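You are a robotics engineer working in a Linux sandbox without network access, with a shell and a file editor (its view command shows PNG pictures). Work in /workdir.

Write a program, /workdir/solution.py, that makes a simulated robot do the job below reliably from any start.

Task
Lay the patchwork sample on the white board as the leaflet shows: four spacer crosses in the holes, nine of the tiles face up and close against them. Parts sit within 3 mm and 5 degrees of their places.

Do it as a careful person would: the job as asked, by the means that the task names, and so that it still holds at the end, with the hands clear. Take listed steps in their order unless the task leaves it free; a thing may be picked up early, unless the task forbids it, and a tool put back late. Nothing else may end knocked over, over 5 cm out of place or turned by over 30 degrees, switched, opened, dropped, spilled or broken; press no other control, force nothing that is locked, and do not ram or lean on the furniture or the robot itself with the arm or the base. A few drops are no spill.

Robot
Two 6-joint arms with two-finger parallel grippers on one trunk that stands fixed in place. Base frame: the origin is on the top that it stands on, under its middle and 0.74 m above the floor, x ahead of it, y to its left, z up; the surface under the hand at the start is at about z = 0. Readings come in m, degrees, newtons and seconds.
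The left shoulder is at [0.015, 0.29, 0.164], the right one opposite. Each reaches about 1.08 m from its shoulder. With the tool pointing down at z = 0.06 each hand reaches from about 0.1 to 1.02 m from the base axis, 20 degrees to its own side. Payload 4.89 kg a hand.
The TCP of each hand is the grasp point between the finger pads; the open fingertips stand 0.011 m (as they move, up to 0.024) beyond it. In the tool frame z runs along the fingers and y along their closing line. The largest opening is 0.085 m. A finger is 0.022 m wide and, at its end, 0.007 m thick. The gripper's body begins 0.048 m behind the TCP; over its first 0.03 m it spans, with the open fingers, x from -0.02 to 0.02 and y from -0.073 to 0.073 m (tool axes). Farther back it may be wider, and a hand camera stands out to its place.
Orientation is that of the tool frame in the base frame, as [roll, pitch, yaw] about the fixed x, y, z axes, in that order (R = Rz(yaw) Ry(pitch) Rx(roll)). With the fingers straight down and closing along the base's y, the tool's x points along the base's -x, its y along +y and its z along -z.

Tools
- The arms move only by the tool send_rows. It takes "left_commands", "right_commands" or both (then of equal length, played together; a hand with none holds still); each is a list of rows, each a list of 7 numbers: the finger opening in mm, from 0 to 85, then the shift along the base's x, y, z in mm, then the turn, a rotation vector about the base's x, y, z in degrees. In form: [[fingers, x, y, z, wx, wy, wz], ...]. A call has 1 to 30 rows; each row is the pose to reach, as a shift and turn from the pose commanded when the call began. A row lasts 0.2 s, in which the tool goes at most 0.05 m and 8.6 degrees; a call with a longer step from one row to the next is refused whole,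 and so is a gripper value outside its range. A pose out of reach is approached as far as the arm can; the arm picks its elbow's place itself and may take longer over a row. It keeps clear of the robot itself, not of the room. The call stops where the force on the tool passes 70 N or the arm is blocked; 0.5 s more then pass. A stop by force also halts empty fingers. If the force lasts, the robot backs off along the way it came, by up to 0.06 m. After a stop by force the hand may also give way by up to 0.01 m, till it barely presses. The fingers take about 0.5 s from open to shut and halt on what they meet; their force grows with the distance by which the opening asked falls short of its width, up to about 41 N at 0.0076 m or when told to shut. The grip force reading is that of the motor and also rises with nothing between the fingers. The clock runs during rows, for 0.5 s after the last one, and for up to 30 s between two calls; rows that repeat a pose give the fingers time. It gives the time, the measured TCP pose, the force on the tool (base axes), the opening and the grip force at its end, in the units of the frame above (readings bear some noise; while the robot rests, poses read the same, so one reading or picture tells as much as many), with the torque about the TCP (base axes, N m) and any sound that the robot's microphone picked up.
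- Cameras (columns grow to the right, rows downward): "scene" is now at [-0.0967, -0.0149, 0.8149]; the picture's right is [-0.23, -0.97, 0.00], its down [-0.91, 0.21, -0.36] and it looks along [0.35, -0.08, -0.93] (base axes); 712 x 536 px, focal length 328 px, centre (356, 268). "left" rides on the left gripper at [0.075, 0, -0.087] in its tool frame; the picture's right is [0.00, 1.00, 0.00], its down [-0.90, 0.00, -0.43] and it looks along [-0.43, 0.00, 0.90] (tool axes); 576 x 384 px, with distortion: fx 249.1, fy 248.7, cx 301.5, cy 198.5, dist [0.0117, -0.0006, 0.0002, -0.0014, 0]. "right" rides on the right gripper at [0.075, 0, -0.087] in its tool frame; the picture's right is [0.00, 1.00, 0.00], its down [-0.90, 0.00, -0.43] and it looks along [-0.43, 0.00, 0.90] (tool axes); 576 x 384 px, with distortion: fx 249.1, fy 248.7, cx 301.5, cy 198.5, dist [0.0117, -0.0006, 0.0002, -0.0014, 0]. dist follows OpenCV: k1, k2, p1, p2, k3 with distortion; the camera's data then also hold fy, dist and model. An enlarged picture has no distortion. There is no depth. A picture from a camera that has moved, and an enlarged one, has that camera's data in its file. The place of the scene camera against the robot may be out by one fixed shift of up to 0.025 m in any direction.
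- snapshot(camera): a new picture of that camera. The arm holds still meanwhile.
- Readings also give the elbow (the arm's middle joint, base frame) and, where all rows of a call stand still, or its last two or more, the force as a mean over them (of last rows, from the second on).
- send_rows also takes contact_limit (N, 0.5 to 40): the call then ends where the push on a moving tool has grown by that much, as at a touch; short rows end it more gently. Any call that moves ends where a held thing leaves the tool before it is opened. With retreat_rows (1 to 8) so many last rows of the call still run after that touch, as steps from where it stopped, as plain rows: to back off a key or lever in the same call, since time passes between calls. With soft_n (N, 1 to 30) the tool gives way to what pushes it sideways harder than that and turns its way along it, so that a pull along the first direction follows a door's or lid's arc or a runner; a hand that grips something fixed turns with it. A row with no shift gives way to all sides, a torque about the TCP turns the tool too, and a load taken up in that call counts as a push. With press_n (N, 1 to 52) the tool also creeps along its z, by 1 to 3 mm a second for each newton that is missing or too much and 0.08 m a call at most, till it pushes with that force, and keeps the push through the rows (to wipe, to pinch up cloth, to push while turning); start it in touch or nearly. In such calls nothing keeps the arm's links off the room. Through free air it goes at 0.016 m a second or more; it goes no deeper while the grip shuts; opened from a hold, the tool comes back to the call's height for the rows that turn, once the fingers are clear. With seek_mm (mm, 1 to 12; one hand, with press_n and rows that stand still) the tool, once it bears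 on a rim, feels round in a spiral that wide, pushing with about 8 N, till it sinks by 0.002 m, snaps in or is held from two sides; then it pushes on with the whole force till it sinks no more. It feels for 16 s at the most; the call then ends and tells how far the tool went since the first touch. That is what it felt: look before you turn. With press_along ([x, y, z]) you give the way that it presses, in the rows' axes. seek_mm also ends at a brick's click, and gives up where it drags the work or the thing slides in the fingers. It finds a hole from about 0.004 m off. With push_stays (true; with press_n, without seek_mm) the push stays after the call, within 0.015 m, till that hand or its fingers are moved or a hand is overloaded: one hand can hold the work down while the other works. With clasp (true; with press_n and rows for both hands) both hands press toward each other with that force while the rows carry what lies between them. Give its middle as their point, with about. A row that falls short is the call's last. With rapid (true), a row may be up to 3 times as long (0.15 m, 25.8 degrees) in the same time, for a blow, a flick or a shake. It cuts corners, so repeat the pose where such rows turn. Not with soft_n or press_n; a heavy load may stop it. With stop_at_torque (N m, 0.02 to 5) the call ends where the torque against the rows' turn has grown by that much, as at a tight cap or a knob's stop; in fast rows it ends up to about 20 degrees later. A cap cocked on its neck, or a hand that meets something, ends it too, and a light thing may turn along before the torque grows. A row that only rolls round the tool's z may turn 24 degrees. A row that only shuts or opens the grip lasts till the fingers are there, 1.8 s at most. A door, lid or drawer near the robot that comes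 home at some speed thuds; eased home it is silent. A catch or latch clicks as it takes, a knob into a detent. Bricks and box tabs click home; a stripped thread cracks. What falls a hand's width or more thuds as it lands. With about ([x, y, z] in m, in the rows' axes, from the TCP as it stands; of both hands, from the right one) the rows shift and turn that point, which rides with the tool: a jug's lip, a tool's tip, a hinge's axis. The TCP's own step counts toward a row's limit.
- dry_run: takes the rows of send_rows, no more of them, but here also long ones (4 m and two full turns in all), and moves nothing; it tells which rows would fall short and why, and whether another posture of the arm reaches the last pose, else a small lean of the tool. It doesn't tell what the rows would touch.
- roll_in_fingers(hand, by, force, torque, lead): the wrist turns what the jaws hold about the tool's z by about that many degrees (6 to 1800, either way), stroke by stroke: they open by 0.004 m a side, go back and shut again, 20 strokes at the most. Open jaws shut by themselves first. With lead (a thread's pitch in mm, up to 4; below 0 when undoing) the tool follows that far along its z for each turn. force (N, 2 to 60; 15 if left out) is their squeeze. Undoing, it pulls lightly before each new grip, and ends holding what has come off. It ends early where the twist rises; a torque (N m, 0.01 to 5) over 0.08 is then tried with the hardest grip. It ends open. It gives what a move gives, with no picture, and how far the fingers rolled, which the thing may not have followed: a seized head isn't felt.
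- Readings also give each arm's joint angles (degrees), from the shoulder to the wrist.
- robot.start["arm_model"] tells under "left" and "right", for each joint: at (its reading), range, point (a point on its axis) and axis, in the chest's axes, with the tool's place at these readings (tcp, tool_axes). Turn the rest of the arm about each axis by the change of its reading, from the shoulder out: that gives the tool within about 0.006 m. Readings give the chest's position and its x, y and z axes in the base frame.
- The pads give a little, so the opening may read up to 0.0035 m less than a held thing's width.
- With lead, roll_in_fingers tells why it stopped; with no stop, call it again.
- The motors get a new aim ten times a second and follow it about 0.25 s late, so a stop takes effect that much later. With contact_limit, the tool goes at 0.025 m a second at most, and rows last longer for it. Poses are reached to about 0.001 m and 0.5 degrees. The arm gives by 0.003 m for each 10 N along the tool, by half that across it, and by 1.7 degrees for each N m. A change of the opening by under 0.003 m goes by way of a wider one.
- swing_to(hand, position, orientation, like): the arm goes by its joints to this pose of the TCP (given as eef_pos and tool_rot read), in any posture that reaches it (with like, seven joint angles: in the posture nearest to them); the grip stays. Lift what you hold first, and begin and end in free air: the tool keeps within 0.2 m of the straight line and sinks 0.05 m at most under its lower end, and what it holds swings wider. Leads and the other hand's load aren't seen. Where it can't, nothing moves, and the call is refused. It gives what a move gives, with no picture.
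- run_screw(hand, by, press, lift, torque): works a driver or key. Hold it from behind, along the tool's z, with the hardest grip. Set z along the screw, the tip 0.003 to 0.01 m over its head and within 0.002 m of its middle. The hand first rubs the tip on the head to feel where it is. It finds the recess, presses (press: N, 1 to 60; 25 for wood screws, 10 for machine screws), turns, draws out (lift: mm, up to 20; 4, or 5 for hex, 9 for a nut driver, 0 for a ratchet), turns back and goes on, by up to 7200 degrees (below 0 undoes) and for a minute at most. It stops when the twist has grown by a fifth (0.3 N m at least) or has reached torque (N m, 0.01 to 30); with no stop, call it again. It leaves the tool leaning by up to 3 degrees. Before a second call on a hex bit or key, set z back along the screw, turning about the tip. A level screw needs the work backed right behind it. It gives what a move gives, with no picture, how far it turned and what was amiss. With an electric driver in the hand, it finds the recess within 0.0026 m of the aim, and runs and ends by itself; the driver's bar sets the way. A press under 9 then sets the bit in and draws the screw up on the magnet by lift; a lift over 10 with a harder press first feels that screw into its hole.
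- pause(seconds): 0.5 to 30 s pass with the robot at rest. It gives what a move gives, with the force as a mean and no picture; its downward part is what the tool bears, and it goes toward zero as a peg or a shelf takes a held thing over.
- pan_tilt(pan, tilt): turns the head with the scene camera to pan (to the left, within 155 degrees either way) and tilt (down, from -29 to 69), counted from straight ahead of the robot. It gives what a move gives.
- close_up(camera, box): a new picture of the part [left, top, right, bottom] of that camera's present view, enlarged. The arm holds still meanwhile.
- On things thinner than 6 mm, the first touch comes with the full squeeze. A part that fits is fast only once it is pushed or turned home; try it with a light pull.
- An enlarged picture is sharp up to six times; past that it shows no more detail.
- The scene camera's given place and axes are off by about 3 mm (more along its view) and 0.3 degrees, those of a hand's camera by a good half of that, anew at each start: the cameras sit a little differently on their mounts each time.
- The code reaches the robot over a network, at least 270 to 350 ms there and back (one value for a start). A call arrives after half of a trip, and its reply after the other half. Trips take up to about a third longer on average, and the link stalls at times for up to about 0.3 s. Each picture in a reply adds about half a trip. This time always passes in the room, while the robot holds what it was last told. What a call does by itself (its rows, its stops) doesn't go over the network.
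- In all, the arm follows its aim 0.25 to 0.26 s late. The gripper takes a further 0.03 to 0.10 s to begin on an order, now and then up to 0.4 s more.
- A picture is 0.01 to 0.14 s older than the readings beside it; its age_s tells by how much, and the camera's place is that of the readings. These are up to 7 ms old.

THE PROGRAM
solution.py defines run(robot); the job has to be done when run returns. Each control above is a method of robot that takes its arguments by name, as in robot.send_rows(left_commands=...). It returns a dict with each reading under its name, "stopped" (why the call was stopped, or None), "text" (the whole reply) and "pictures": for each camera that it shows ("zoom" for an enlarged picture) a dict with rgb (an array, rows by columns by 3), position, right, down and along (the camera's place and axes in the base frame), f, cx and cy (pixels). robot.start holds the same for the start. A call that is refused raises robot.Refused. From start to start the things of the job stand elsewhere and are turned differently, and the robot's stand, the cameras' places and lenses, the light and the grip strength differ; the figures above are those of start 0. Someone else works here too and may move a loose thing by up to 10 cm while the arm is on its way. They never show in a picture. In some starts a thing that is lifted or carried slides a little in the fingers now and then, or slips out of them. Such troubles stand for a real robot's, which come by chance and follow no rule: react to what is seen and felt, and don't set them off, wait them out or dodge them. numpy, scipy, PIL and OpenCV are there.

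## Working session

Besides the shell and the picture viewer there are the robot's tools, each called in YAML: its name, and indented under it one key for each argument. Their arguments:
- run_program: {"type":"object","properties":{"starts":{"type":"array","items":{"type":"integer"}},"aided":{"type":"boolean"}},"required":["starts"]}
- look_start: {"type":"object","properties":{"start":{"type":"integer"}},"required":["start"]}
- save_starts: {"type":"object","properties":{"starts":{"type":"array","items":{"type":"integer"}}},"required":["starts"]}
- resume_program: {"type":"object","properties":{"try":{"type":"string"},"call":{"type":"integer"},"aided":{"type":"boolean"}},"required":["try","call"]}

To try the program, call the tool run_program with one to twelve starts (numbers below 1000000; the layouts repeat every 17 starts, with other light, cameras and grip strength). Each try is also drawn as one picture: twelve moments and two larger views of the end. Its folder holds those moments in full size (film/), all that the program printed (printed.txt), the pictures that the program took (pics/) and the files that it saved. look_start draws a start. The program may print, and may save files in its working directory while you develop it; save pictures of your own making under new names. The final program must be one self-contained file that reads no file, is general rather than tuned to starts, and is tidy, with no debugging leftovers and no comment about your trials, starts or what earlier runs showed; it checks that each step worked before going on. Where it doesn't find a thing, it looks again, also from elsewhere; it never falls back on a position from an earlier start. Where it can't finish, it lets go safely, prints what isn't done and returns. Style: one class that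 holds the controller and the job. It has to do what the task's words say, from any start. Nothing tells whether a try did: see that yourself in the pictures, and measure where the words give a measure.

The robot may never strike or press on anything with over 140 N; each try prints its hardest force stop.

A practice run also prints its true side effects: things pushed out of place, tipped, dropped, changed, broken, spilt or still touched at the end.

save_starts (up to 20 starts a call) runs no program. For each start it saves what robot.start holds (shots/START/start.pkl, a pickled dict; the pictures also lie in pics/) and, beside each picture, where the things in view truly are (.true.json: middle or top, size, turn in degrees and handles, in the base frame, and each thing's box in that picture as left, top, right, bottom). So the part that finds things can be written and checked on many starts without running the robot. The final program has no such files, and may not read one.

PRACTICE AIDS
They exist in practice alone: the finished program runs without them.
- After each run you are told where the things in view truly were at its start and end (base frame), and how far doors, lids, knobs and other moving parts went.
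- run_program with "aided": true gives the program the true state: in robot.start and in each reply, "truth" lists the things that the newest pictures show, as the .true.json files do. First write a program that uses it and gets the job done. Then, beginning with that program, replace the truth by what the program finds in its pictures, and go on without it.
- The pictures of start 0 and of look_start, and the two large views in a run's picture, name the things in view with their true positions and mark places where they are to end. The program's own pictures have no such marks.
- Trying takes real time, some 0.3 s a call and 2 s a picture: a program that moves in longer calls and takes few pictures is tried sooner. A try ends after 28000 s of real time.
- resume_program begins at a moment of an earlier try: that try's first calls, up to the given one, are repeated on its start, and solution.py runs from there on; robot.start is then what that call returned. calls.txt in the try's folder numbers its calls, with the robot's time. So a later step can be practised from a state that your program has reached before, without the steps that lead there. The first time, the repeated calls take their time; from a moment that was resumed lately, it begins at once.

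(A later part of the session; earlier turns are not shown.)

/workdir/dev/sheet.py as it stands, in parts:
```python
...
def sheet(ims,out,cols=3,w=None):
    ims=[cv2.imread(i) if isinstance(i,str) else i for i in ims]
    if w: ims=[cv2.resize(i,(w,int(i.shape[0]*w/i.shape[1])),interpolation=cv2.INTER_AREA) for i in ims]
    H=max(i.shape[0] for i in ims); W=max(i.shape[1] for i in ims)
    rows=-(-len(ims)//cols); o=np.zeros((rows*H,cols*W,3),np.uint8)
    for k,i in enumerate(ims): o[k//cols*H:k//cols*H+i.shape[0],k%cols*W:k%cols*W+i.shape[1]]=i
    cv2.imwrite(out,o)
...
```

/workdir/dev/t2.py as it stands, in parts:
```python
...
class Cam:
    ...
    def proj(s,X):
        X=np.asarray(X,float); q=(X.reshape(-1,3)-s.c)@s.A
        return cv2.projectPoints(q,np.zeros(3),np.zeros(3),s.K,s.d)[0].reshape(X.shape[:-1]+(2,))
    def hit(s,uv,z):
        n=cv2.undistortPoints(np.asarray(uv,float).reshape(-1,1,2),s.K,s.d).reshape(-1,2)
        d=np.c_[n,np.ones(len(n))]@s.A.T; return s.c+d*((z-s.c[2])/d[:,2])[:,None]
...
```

View /workdir/view/a.png

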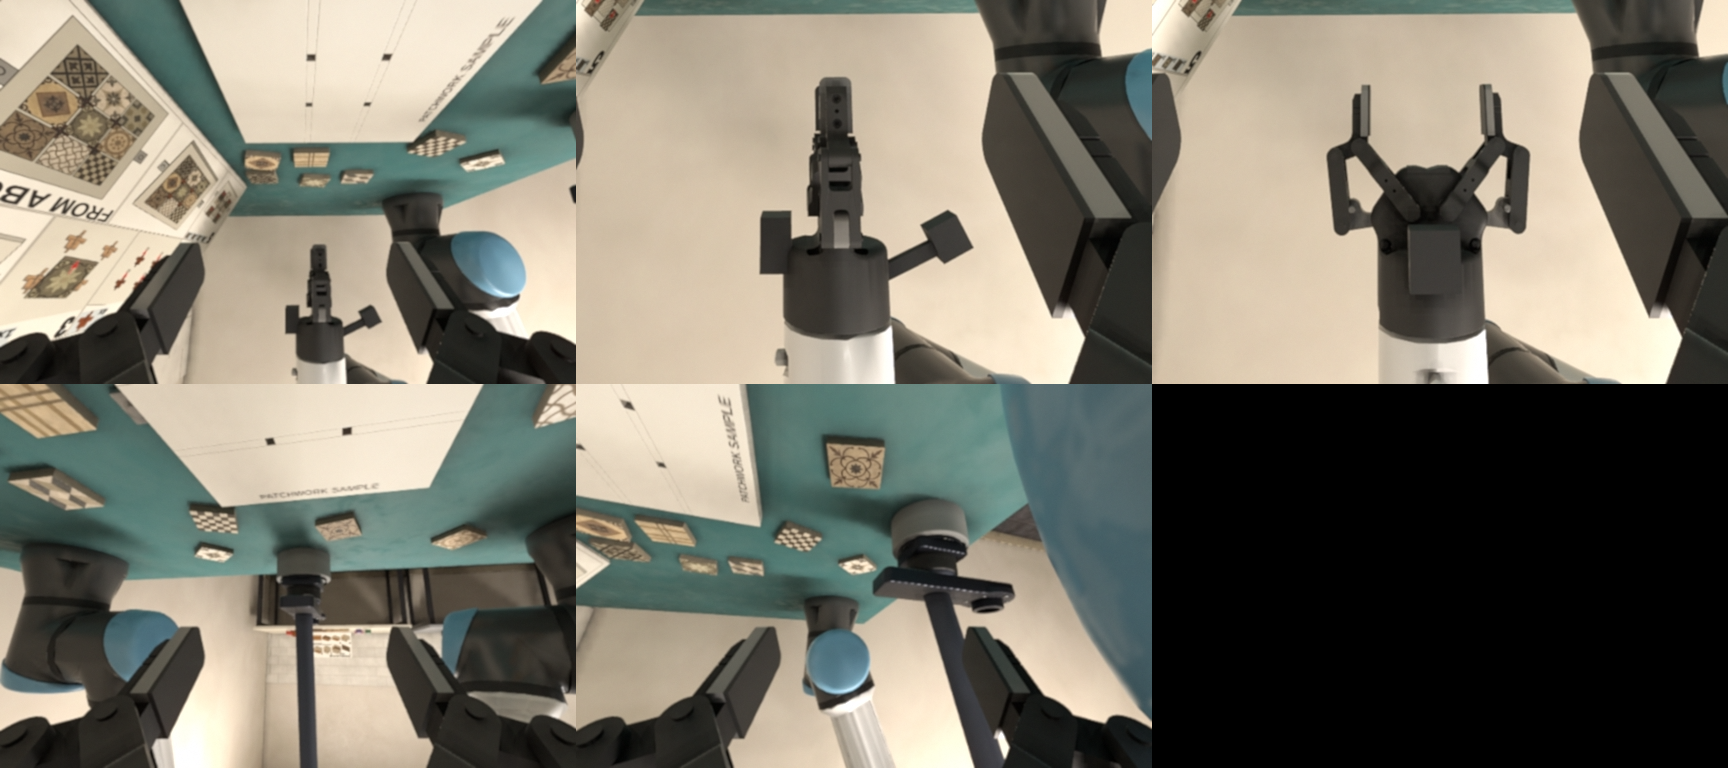

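View /workdir/view/b.png

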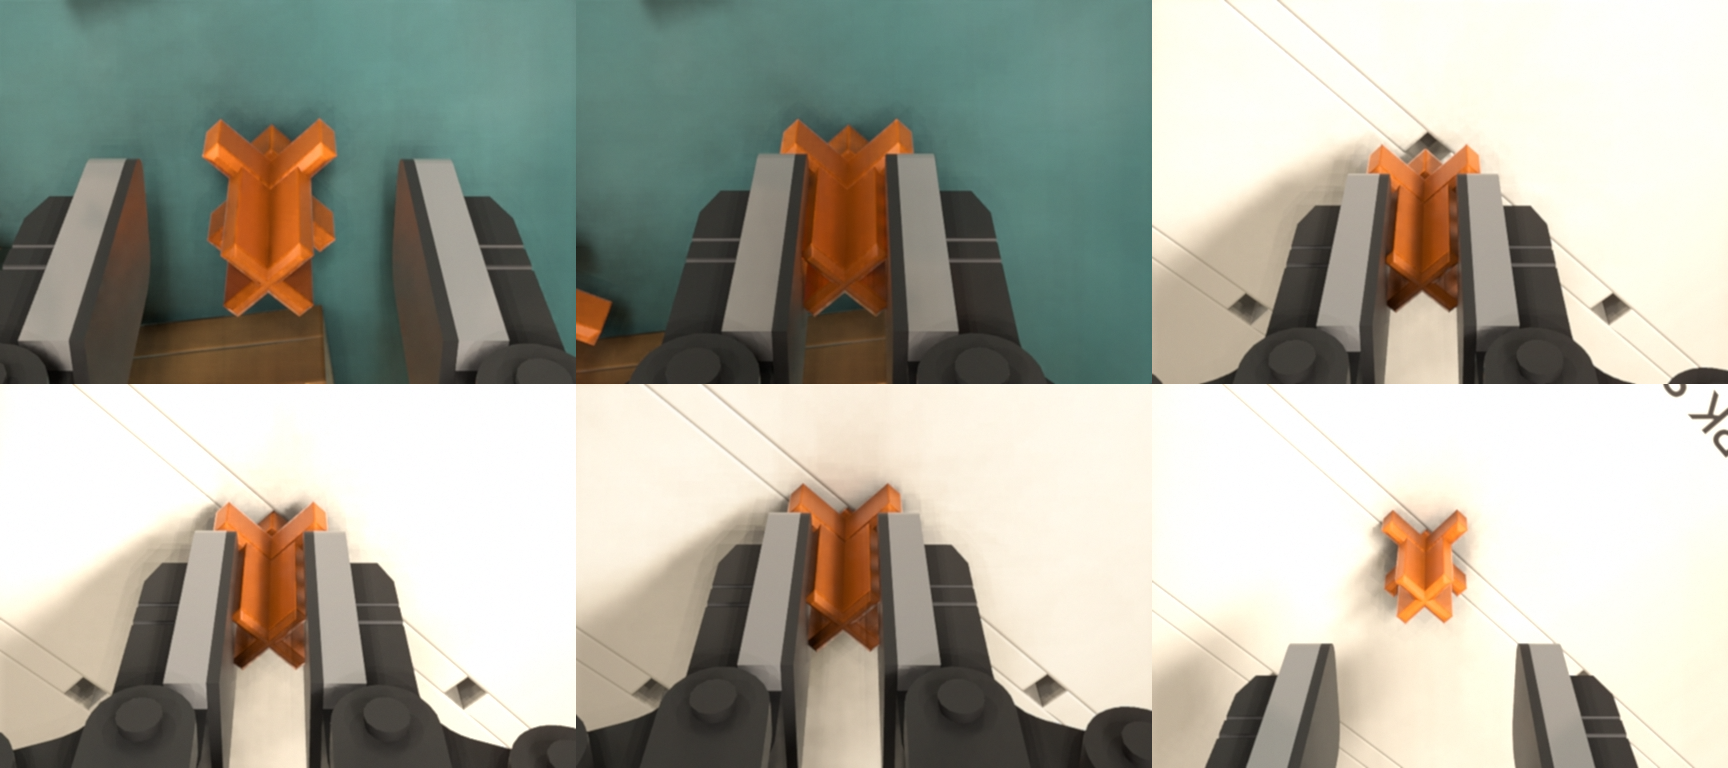

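```bash
cd /workdir; cat > dev/t5.py <<'E'
import pickle,numpy as np,cv2,sys
sys.path.insert(0,'dev'); from sheet import sheet
from t2 import *
corr=np.array([2.385,-0.314,3.399-3.8,1.025,3.66,-0.505])/1000
L=pickle.load(open('runs/007_start1/log.pkl','rb'))
def plane(c,uv,P,n):
    m=cv2.undistortPoints(np.asarray(uv,float).reshape(-1,1,2),c.K,c.d).reshape(-1,2)
    d=np.c_[m,np.ones(len(m))]@c.A.T; return c.c+d*(((P-c.c)@n)/(d@n))[:,None]
for i,pts,ax in ((1,[(257,77),(240,80),(274,80),(184,212),(184,273),(208,273),(208,330),(312,330),(305,238),(346,226),(373,210),(397,245),(372,263),(232,160),(285,160)],1),(2,[(210,85),(218,85),(203,95),(175,153),(185,233),(375,153),(228,260),(332,260),(257,226),(309,293),(280,165)],0)):
    tag,h,st,p=L[i]; c=Cam(p,corr)
    P=np.array(st['left_eef_pos']); R=Rot.from_euler('xyz',st['left_tool_rot'],degrees=True).as_matrix()
    print(np.round((plane(c,pts,P,R[:,ax])-P)@R*1000).tolist())
c=Cam(L[4][3],corr)
print(np.round(plane(c,[(315,525),(392,525),(297,590),(302,570),(438,588),(436,603),(410,612),(350,598),(372,600),(395,767),(425,767),(330,560),(385,555)]-np.array([0,384]),np.zeros(3),np.array([0,1,0]))*1000).tolist())
c=Cam(L[3][3],corr)
print(np.round(plane(c,[(277,570),(330,570),(280,605),(318,605),(296,620),(313,620),(298,767),(316,767)]-np.array([0,384]),np.zeros(3),np.array([1,0,0]))*1000).tolist())
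for s in range(0,17,4):
    d=pickle.load(open(f'shots/{s}/start.pkl','rb')); print(d['pictures']['scene']['position'],d['head pan, tilt'],d['pictures']['scene']['f'],d['pictures']['scene']['rgb'].shape,d['pictures']['left']['f'],d['pictures']['left']['rgb'].shape,d['pictures']['left']['cx'],d['pictures']['left']['cy'],d['pictures']['left'].get('dist'))
for s in range(17):
    d=pickle.load(open(f'shots/{s}/start.pkl','rb')); o=[]
    for h in('left','right'):
        R=Rot.from_euler('xyz',d[h+'_tool_rot'],degrees=True).as_matrix(); p=d['pictures'][h]
        o.append((np.round(R.T@(p['position']-d[h+'_eef_pos'])*1000,1),np.round(R.T@p['along'],3),p['f'],d[h+'_eef_pos'],d['arm_model'][h]['point'][0]))
    print(s,o[0],o[1][3:],d['chest position'])
E
python3 dev/t5.py
```

```text
[[1.0, 0.0, 12.0], [-12.0, 0.0, 9.0], [14.0, 0.0, 9.0], [-56.0, -0.0, -87.0], [-55.0, -0.0, -127.0], [-38.0, 0.0, -128.0], [-38.0, 0.0, -164.0], [35.0, 0.0, -165.0], [33.0, 0.0, -105.0], [64.0, 0.0, -97.0], [84.0, 0.0, -86.0], [100.0, 0.0, -110.0], [81.0, 0.0, -122.0], [-19.0, 0.0, -50.0], [21.0, -0.0, -51.0]]
[[0.0, 51.0, 8.0], [-0.0, 44.0, 8.0], [-0.0, 56.0, 0.0], [0.0, 77.0, -43.0], [0.0, 68.0, -98.0], [0.0, -75.0, -44.0], [0.0, 37.0, -117.0], [-0.0, -39.0, -118.0], [-0.0, 16.0, -94.0], [0.0, -21.0, -139.0], [0.0, -3.0, -52.0]]
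[[55.0, 0.0, 16.0], [-73.0, 0.0, -13.0], [81.0, 0.0, 111.0], [74.0, 0.0, 85.0], [-138.0, 0.0, 83.0], [-128.0, 0.0, 108.0], [-78.0, 0.0, 125.0], [11.0, 0.0, 114.0], [-21.0, 0.0, 114.0], [-24.0, 0.0, 291.0], [-61.0, 0.0, 294.0], [36.0, 0.0, 65.0], [-52.0, 0.0, 43.0]]
[[0.0, 53.0, 24.0], [0.0, -49.0, 29.0], [0.0, 45.0, 92.0], [0.0, -26.0, 94.0], [0.0, 14.0, 121.0], [0.0, -17.0, 121.0], [0.0, 9.0, 349.0], [0.0, -20.0, 347.0]]
[-0.097 -0.015  0.815] [-13.3, 68.8] 328.4 (536, 712, 3) 249.1 (384, 576, 3) 301.5 198.5 [ 0.012 -0.001  0.    -0.001  0.   ]
[-0.091  0.001  0.818] [0.4, 66.5] 270.9 (536, 712, 3) 249.1 (384, 576, 3) 301.5 198.5 [ 0.012 -0.001  0.    -0.001  0.   ]
[-0.081 -0.009  0.826] [-6.8, 60.0] 299.8 (536, 712, 3) 249.1 (384, 576, 3) 301.5 198.5 [ 0.012 -0.001  0.    -0.001  0.   ]
[-0.091 -0.001  0.818] [-1.0, 66.5] 359.3 (536, 712, 3) 249.1 (384, 576, 3) 301.5 198.5 [ 0.012 -0.001  0.    -0.001  0.   ]
[-0.09  -0.001  0.818] [-1.2, 65.9] 335.7 (536, 712, 3) 249.1 (384, 576, 3) 301.5 198.5 [ 0.012 -0.001  0.    -0.001  0.   ]
0 (array([ 74.6,   0.4, -86.9]), array([-0.429, -0.002,  0.903]), 249.1, [0.5506, 0.1086, 0.2799], [0.06, 0.42, 0.0]) ([0.6622, -0.3494, 0.2679], [0.06, -0.42, 0.0]) [0.0001, -0.0001, 0.1641]
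1 (array([ 75.8,  -0.1, -87.3]), array([-0.431,  0.001,  0.903]), 249.1, [0.5754, 0.1886, 0.2789], [0.06, 0.42, 0.0]) ([0.5494, -0.3725, 0.2632], [0.06, -0.42, 0.0]) [0.0002, 0.0001, 0.1641]
2 (array([ 75.6,  -0.5, -86.9]), array([-0.43 , -0.   ,  0.903]), 249.1, [0.4878, 0.39, 0.3036], [0.06, 0.42, 0.0]) ([0.5584, -0.0542, 0.2911], [0.06, -0.42, 0.0]) [-0.0, 0.0003, 0.164]
3 (array([ 74.6,   0.1, -87. ]), array([-0.43 , -0.   ,  0.903]), 249.1, [0.4828, 0.37, 0.2452], [0.06, 0.42, 0.0]) ([0.5426, -0.1429, 0.3265], [0.06, -0.42, 0.0]) [-0.0001, 0.0001, 0.1641]
4 (array([ 74.6,   0.3, -86.7]), array([-0.43 ,  0.001,  0.903]), 249.1, [0.5061, 0.2427, 0.3099], [0.06, 0.42, 0.0]) ([0.5415, -0.1469, 0.3291], [0.06, -0.42, 0.0]) [0.0002, -0.0001, 0.1641]
5 (array([ 76.1,   0.1, -86.9]), array([-0.431,  0.   ,  0.902]), 249.1, [0.5929, 0.2563, 0.2502], [0.06, 0.42, 0.0]) ([0.6216, -0.3991, 0.2601], [0.06, -0.42, 0.0]) [0.0001, -0.0, 0.1642]
6 (array([ 75.7,  -0.3, -87. ]), array([-0.429, -0.   ,  0.904]), 249.1, [0.5322, 0.3906, 0.341], [0.06, 0.42, 0.0]) ([0.5386, -0.1573, 0.2678], [0.06, -0.42, 0.0]) [0.0001, 0.0, 0.164]
7 (array([ 74.6,  -0.3, -87.2]), array([-0.43 , -0.001,  0.902]), 249.1, [0.4956, 0.3523, 0.3056], [0.06, 0.42, 0.0]) ([0.5486, -0.1163, 0.307], [0.06, -0.42, 0.0]) [0.0002, 0.0001, 0.1639]
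8 (array([ 75.6,  -0.4, -86.8]), array([-0.432, -0.   ,  0.902]), 249.1, [0.6331, 0.2623, 0.2935], [0.06, 0.42, 0.0]) ([0.5771, -0.291, 0.3399], [0.06, -0.42, 0.0]) [-0.0001, 0.0, 0.164]
9 (array([ 74.4,   0. , -86.8]), array([-0.428,  0.001,  0.904]), 249.1, [0.4527, 0.4565, 0.3395], [0.06, 0.42, 0.0]) ([0.5611, 0.0072, 0.3185], [0.06, -0.42, 0.0]) [-0.0, -0.0001, 0.1641]
10 (array([ 75.2,   0.6, -87. ]), array([-0.43 , -0.001,  0.903]), 249.1, [0.5929, 0.2775, 0.3429], [0.06, 0.42, 0.0]) ([0.5332, -0.1749, 0.3212], [0.06, -0.42, 0.0]) [0.0, -0.0002, 0.164]
11 (array([ 75.8,  -0.8, -86.7]), array([-0.431, -0.001,  0.902]), 249.1, [0.4955, 0.2635, 0.3335], [0.06, 0.42, 0.0]) ([0.5101, -0.2336, 0.3309], [0.06, -0.42, 0.0]) [-0.0, -0.0002, 0.1639]
12 (array([ 75.4,  -0.6, -86.7]), array([-0.429,  0.   ,  0.903]), 249.1, [0.6539, 0.4296, 0.2734], [0.06, 0.42, 0.0]) ([0.5517, -0.231, 0.2922], [0.06, -0.42, 0.0]) [-0.0, 0.0, 0.1639]
13 (array([ 74.8,  -0.6, -87.2]), array([-0.429,  0.001,  0.903]), 249.1, [0.51, 0.3066, 0.2962], [0.06, 0.42, 0.0]) ([0.621, -0.1801, 0.241], [0.06, -0.42, 0.0]) [0.0, -0.0001, 0.1639]
14 (array([ 74.4,  -0.8, -87.1]), array([-0.431,  0.001,  0.902]), 249.1, [0.4243, 0.5332, 0.2491], [0.06, 0.42, 0.0]) ([0.4748, 0.0003, 0.2721], [0.06, -0.42, 0.0]) [-0.0001, 0.0002, 0.1639]
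15 (array([ 75.5,  -0.5, -86.9]), array([-0.43 , -0.   ,  0.903]), 249.1, [0.5343, 0.1711, 0.3032], [0.06, 0.42, 0.0]) ([0.6458, -0.3143, 0.3212], [0.06, -0.42, 0.0]) [0.0001, -0.0, 0.1639]
16 (array([ 75.2,  -0.8, -86.9]), array([-0.43 , -0.   ,  0.903]), 249.1, [0.5935, 0.3575, 0.3252], [0.06, 0.42, 0.0]) ([0.5262, -0.1946, 0.3389], [0.06, -0.42, 0.0]) [-0.0001, -0.0001, 0.164]
```

```bash
cd /workdir; cat > dev/t6.py <<'E'
import pickle,numpy as np,cv2,sys,itertools
sys.path.insert(0,'dev'); from sheet import sheet
from t2 import *
corr=np.array([2.385,-0.314,3.399-3.8,1.025,3.66,-0.505])/1000
L=pickle.load(open('runs/004_start1/log.pkl','rb'))
V=[]
for i in (1,2,3,5):
    p=L[i][3]; p['cx']-=.5;p['cy']-=.5; c=Cam(p,corr); f=p['rgb'].astype(np.float32); o=f[...,0]-f[...,1]
    o=cv2.resize(o,None,fx=4,fy=4,interpolation=cv2.INTER_CUBIC)
    cs=max(cv2.findContours((o>25).astype(np.uint8),cv2.RETR_EXTERNAL,cv2.CHAIN_APPROX_NONE)[0],key=len)[::6,0]
    V.append((c,(cs+.5)/4-.5))
C=np.array(list(itertools.product((-1,1),(-1,1),(0,1))))
def boxes(g):
    pw,ph,al,at,ah,hl,ht,H=g
    B=[(pw/2,pw/2,0,ph),(al/2,at/2,ph,ah),(at/2,al/2,ph,ah),(hl/2,ht/2,ah,H),(ht/2,hl/2,ah,H)]
    return np.array([C*[a,b,d-c]+[0,0,c] for a,b,c,d in B])/1000
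def polys(c,x,g):
    P=boxes(g)@Rot.from_euler('z',x[3],degrees=True).as_matrix().T+x[:3]/1000
    return [cv2.convexHull(u.astype(np.float32))[:,0] for u in c.proj(P)], c.proj(P)
def res(x):
    o=[]
    for k,(c,pts) in enumerate(V):
        d=[]
        for u in polys(c,np.r_[x[0:4]]+np.r_[x[12+2*k:14+2*k],0,0],x[4:12])[1]:
            h=u[cv2.convexHull(u.astype(np.float32),returnPoints=False)[:,0]]
            e=np.roll(h,-1,0)-h; n=np.c_[e[:,1],-e[:,0]]/np.linalg.norm(e,axis=1)[:,None]
            d.append((pts@n.T-(h*n).sum(1)).max(1))
        o.append(np.min(d,0))
    return np.r_[np.concatenate(o),x[12:]*10]
r=least_squares(res,np.r_[282,-369,0,140,5.8,9,24,3,15,14,3,35,np.zeros(8)],loss='soft_l1'); print(r.x, r.fun.std())
ims=[]
for k,(c,pts) in enumerate(V):
    im=cv2.resize(c.rgb[:,:,::-1],None,fx=2,fy=2)
    for h in polys(c,r.x[:4]+np.r_[r.x[12+2*k:14+2*k],0,0],r.x[4:12])[0]: cv2.polylines(im,[((h+.25)*2).astype(np.int32)],True,(255,0,0))
    ims.append(im[180:640,330:790])
sheet(ims,'view/a.png',4,w=400)
E
python3 dev/t6.py
```

```text
[ 283.096 -368.821    5.653  139.784    6.22     7.923   24.556    3.463   15.04    14.431    2.856   33.449   -0.16     0.106    0.089    0.069
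   -0.139   -0.032    1.189   -0.904] 0.5037451956415462
```

View /workdir/view/a.png

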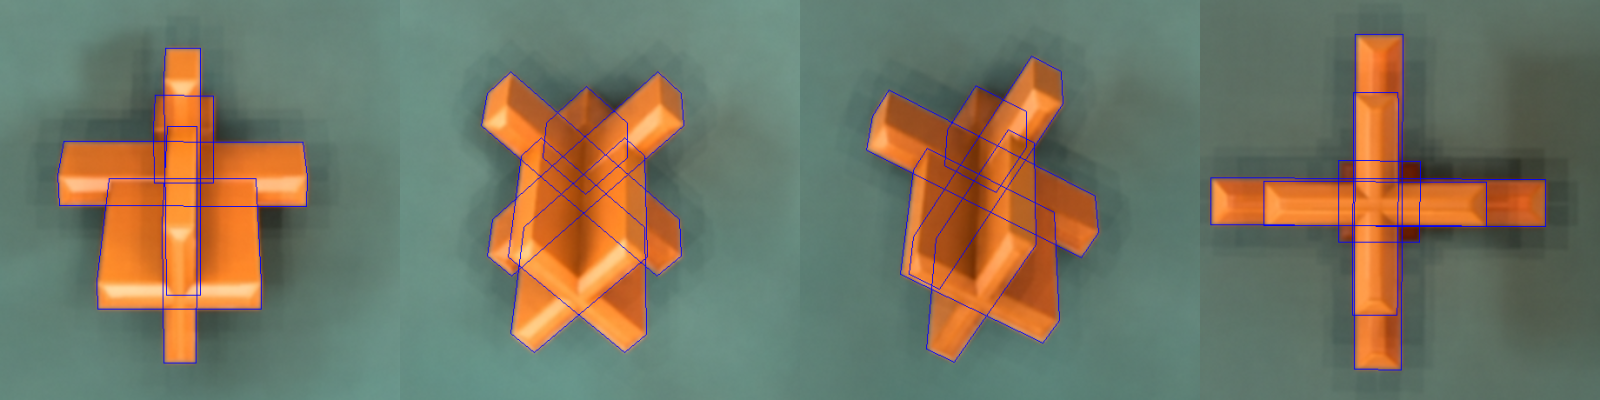

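```bash
cd /workdir; sed -i 's/corr=np.array(\[2.385,-0.314,3.399-3.8,/corr=np.array([2.385,-0.314+3.78*.43,3.399+3.78*.903,/' dev/t6.py dev/t5.py; python3 dev/t6.py; sed -i 's/pw,ph,al,at,ah,hl,ht,H=g/pw,ph,al,at,ah,hl,ht,H=g; ph=9; H=35/' dev/t6.py; python3 dev/t6.py; python3 dev/t5.py | head -4
```

```text
[ 283.227 -368.622    8.39   139.782    5.861    7.46    23.133    3.265   14.148   13.584    2.691   31.48    -0.258    0.134    0.114    0.096
   -0.142   -0.057    2.336   -2.033] 0.8453979975957439
[ 287.486 -369.073   -3.165  139.789    6.093  274.896   24.775    3.497   16.263   14.635    2.824  691.343   -0.884    4.602    1.316    0.7
    1.018   -0.759   -1.939   -1.713] 1.4940772189864953
[[1.0, 0.0, 11.0], [-13.0, 0.0, 9.0], [14.0, 0.0, 9.0], [-55.0, -0.0, -85.0], [-55.0, 0.0, -125.0], [-38.0, 0.0, -126.0], [-38.0, 0.0, -161.0], [34.0, 0.0, -162.0], [32.0, 0.0, -103.0], [62.0, -0.0, -96.0], [83.0, -0.0, -85.0], [98.0, 0.0, -108.0], [79.0, 0.0, -120.0], [-20.0, -0.0, -49.0], [20.0, 0.0, -50.0]]
[[0.0, 50.0, 8.0], [-0.0, 44.0, 8.0], [0.0, 56.0, 0.0], [0.0, 76.0, -42.0], [0.0, 68.0, -97.0], [-0.0, -73.0, -43.0], [-0.0, 37.0, -115.0], [-0.0, -37.0, -116.0], [-0.0, 16.0, -93.0], [0.0, -20.0, -137.0], [-0.0, -2.0, -51.0]]
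[[56.0, 0.0, 20.0], [-69.0, 0.0, -8.0], [81.0, 0.0, 113.0], [75.0, 0.0, 87.0], [-132.0, 0.0, 86.0], [-122.0, 0.0, 109.0], [-74.0, 0.0, 126.0], [13.0, 0.0, 116.0], [-18.0, 0.0, 115.0], [-21.0, 0.0, 288.0], [-58.0, 0.0, 291.0], [37.0, 0.0, 68.0], [-48.0, 0.0, 46.0]]
[[0.0, 52.0, 26.0], [0.0, -48.0, 31.0], [0.0, 44.0, 93.0], [0.0, -25.0, 95.0], [0.0, 14.0, 121.0], [0.0, -16.0, 122.0], [0.0, 8.0, 346.0], [0.0, -19.0, 344.0]]
```

```bash
cd /workdir; sed -i 's/-0.314+3.78\*.43/-0.314-3.78*.43/' dev/t6.py dev/t5.py; sed -i 's/H=g; ph=9; H=35/H=g/' dev/t6.py; python3 dev/t6.py; python3 dev/t5.py | head -4
```

```text
[ 283.027 -368.693    1.605  139.783    6.101    7.77    24.073    3.418   14.667   14.126    2.766   32.723   -0.09     0.024    0.18     0.002
   -0.059   -0.075    0.032    0.037] 0.34343450161403344
[[1.0, -0.0, 15.0], [-13.0, 0.0, 12.0], [14.0, 0.0, 12.0], [-55.0, -0.0, -82.0], [-55.0, -0.0, -122.0], [-38.0, -0.0, -123.0], [-38.0, -0.0, -158.0], [34.0, -0.0, -159.0], [32.0, 0.0, -100.0], [62.0, -0.0, -93.0], [83.0, -0.0, -82.0], [98.0, 0.0, -105.0], [79.0, 0.0, -117.0], [-20.0, -0.0, -46.0], [20.0, -0.0, -47.0]]
[[0.0, 50.0, 11.0], [-0.0, 44.0, 11.0], [-0.0, 56.0, 3.0], [0.0, 76.0, -39.0], [-0.0, 68.0, -94.0], [-0.0, -73.0, -40.0], [-0.0, 37.0, -112.0], [-0.0, -38.0, -113.0], [-0.0, 16.0, -90.0], [-0.0, -20.0, -134.0], [0.0, -2.0, -48.0]]
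[[56.0, 0.0, 16.0], [-70.0, 0.0, -12.0], [81.0, 0.0, 109.0], [74.0, 0.0, 84.0], [-133.0, 0.0, 82.0], [-123.0, 0.0, 106.0], [-75.0, 0.0, 123.0], [13.0, 0.0, 112.0], [-18.0, 0.0, 112.0], [-21.0, 0.0, 285.0], [-58.0, 0.0, 288.0], [37.0, 0.0, 64.0], [-49.0, 0.0, 43.0]]
[[0.0, 52.0, 23.0], [0.0, -48.0, 27.0], [0.0, 44.0, 90.0], [0.0, -25.0, 92.0], [0.0, 14.0, 118.0], [0.0, -16.0, 118.0], [0.0, 9.0, 343.0], [0.0, -19.0, 341.0]]
```

```bash
cd /workdir; cat > dev/t7.py <<'E'
import pickle,numpy as np,cv2,sys,json
sys.path.insert(0,'dev'); from sheet import sheet
from t2 import *
for run in ('005','007'):
    L=pickle.load(open(f'runs/{run}_start1/log.pkl','rb'))
    A=[];b=[];W=[];Rs=[]
    for tag,h,st,p in L:
        if h!='right' or tag=='small': continue
        P=np.array(st[h+'_eef_pos']); R=Rot.from_euler('xyz',st[h+'_tool_rot'],degrees=True).as_matrix()
        A.append(np.c_[R,np.eye(3)]); b.append((p['position']-P)*1000)
        M=np.array([[0,1,0],[-.9028,0,-.4301],[-.4301,0,.9028]]).T
        W.append(Rot.from_matrix(np.array([p['right'],p['down'],p['along']]).T@(R@M).T).as_rotvec(degrees=True))
    A=np.vstack(A); b=np.concatenate(b); x=np.linalg.lstsq(A,b,rcond=None)[0]; print(x,(A@x-b).reshape(-1,3).std(0))
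    b=np.concatenate(W); x=np.linalg.lstsq(A,b,rcond=None)[0]; print(x,(A@x-b).reshape(-1,3).std(0))
# scene ortho with truth
ims=[]
for s in (0,14,9,8):
    d=pickle.load(open(f'shots/{s}/start.pkl','rb')); c=Cam(d['pictures']['scene'])
    X,Y=np.meshgrid(np.arange(.95,-.3,-.004),np.arange(1,-1,-.004),indexing='ij')
    ims.append(cv2.remap(c.rgb,*c.proj(np.dstack([X,Y,0*X])).astype(np.float32).transpose(2,0,1),cv2.INTER_LINEAR)[:,:,::-1].copy())
    for y in np.arange(-.8,.9,.2): cv2.line(ims[-1],(int((1-y)/.004),0),(int((1-y)/.004),400),(0,0,255))
    for x in np.arange(-.2,.9,.2): cv2.line(ims[-1],(0,int((.95-x)/.004)),(500,int((.95-x)/.004)),(0,0,255))
    for o in json.load(open(f'shots/{s}/pics/000_scene.true.json'))['things']: cv2.circle(ims[-1],(int((1-o['centre'][1])/.004),int((.95-o['centre'][0])/.004)),2,(255,0,255),-1)
sheet(ims,'view/a.png',2)
# card and leaflet from the zooms of start 1
def pic(n):
    p=json.load(open(f'runs/003_start1/pics/{n}.json')); p={k:np.array(v) if isinstance(v,list) else v for k,v in p.items()}; p['rgb']=None; p['cx']-=.5;p['cy']-=.5; return Cam(p)
c=pic('008_zoom'); H=c.hit([(290,183),(404,167),(306,286),(423,269)],.018); print('holes',H.mean(0),H[0]-H[3]); off=np.array([.32,-.05,.018])-H.mean(0)
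print('board',c.hit([(118,69),(532,14),(162,461),(614,395),(97,252),(101,296),(610,183),(616,224)],.018)[:,:2]+off[:2]-[.32,-.05])
c=pic('007_zoom'); c.c=c.c+off
uv=np.array([(202,100),(560,38),(203,496),(507,436),(223,175),(529,121),(223,482),(493,427),(322,158),(319,267)])
def res(x):
    a=np.radians(x[2]);t=np.radians(x[3]); u=np.array([np.sin(a),-np.cos(a),0]); v=np.array([np.cos(a)*np.sin(t),np.sin(a)*np.sin(t),np.cos(t)])
    w,Lh,g,b,cell=.1125,x[4],x[5],x[6],x[7]
    q=np.array([(-w,Lh),(w,Lh),(-w,0),(w,0),(-g,b+2*g),(g,b+2*g),(-g,b),(g,b),(-g+cell,b+2*g),(-g+cell,b+2*g-cell)])
    return (c.proj(np.array([x[0],x[1],x[8]])+q[:,:1]*u+q[:,1:]*v)-uv).ravel()
r=least_squares(res,[.49,-.37,4,30,.26,.1,.01,.06,0]); print('card',r.x.round(4).tolist(),r.fun)
c1=pic('004_zoom');c2=pic('005_zoom');c3=pic('006_zoom');c0=pic('003_zoom')
for k in (c0,c1,c2,c3): k.c=k.c+off
def res(x):
    a=np.radians(x[2]);t=np.radians(x[3]); u=np.array([np.sin(a),-np.cos(a),0]); v=np.array([np.cos(a)*np.sin(t),np.sin(a)*np.sin(t),np.cos(t)]); o=np.array([x[0],x[1],x[5]])
    return np.r_[c0.proj(o-.21*u+x[4]*v)-(342,190),c1.proj(o+.21*u+x[4]*v)-(608,85),c2.proj(o-.21*u)-(354,432),c3.proj(o+.21*u)-(645,370)]
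r=least_squares(res,[.49,.07,3,30,.3,0]); print('leaflet',r.x.round(4).tolist(),r.fun,off)
E
python3 dev/t7.py
```

```text
[ 75.034  -0.025 -87.43    0.573  -0.028   0.085] [0.145 0.208 0.189]
[-0.013 -0.002 -0.011  0.064 -0.012 -0.129] [0.032 0.025 0.061]
[ 75.025  -0.023 -87.447   0.612   0.011   0.144] [0.122 0.159 0.141]
[ 0.003 -0.034 -0.011  0.05   0.008 -0.137] [0.017 0.026 0.028]
holes [ 0.311 -0.057  0.018] [0.056 0.057 0.   ]
board [[ 0.106  0.105]
 [ 0.105 -0.107]
 [-0.106  0.106]
 [-0.106 -0.106]
 [ 0.005  0.125]
 [-0.018  0.126]
 [ 0.004 -0.126]
 [-0.019 -0.125]]
card [0.4789, -0.3769, 4.3765, 30.1436, 0.249, 0.099, 0.0079, 0.0638, 0.0141] [-0.667  0.166 -0.011 -0.162  1.287  0.332  0.332 -0.295  0.28   0.443  0.065 -0.301 -0.131  0.043 -2.218  1.632  1.263 -0.457 -0.299 -1.242]
leaflet [0.4795, 0.0693, 2.7671, 29.9583, 0.3002, 0.0113] [-0.133 -0.185 -0.144  0.247  0.116  0.033  0.153 -0.082] [ 0.009  0.007 -0.   ]
```

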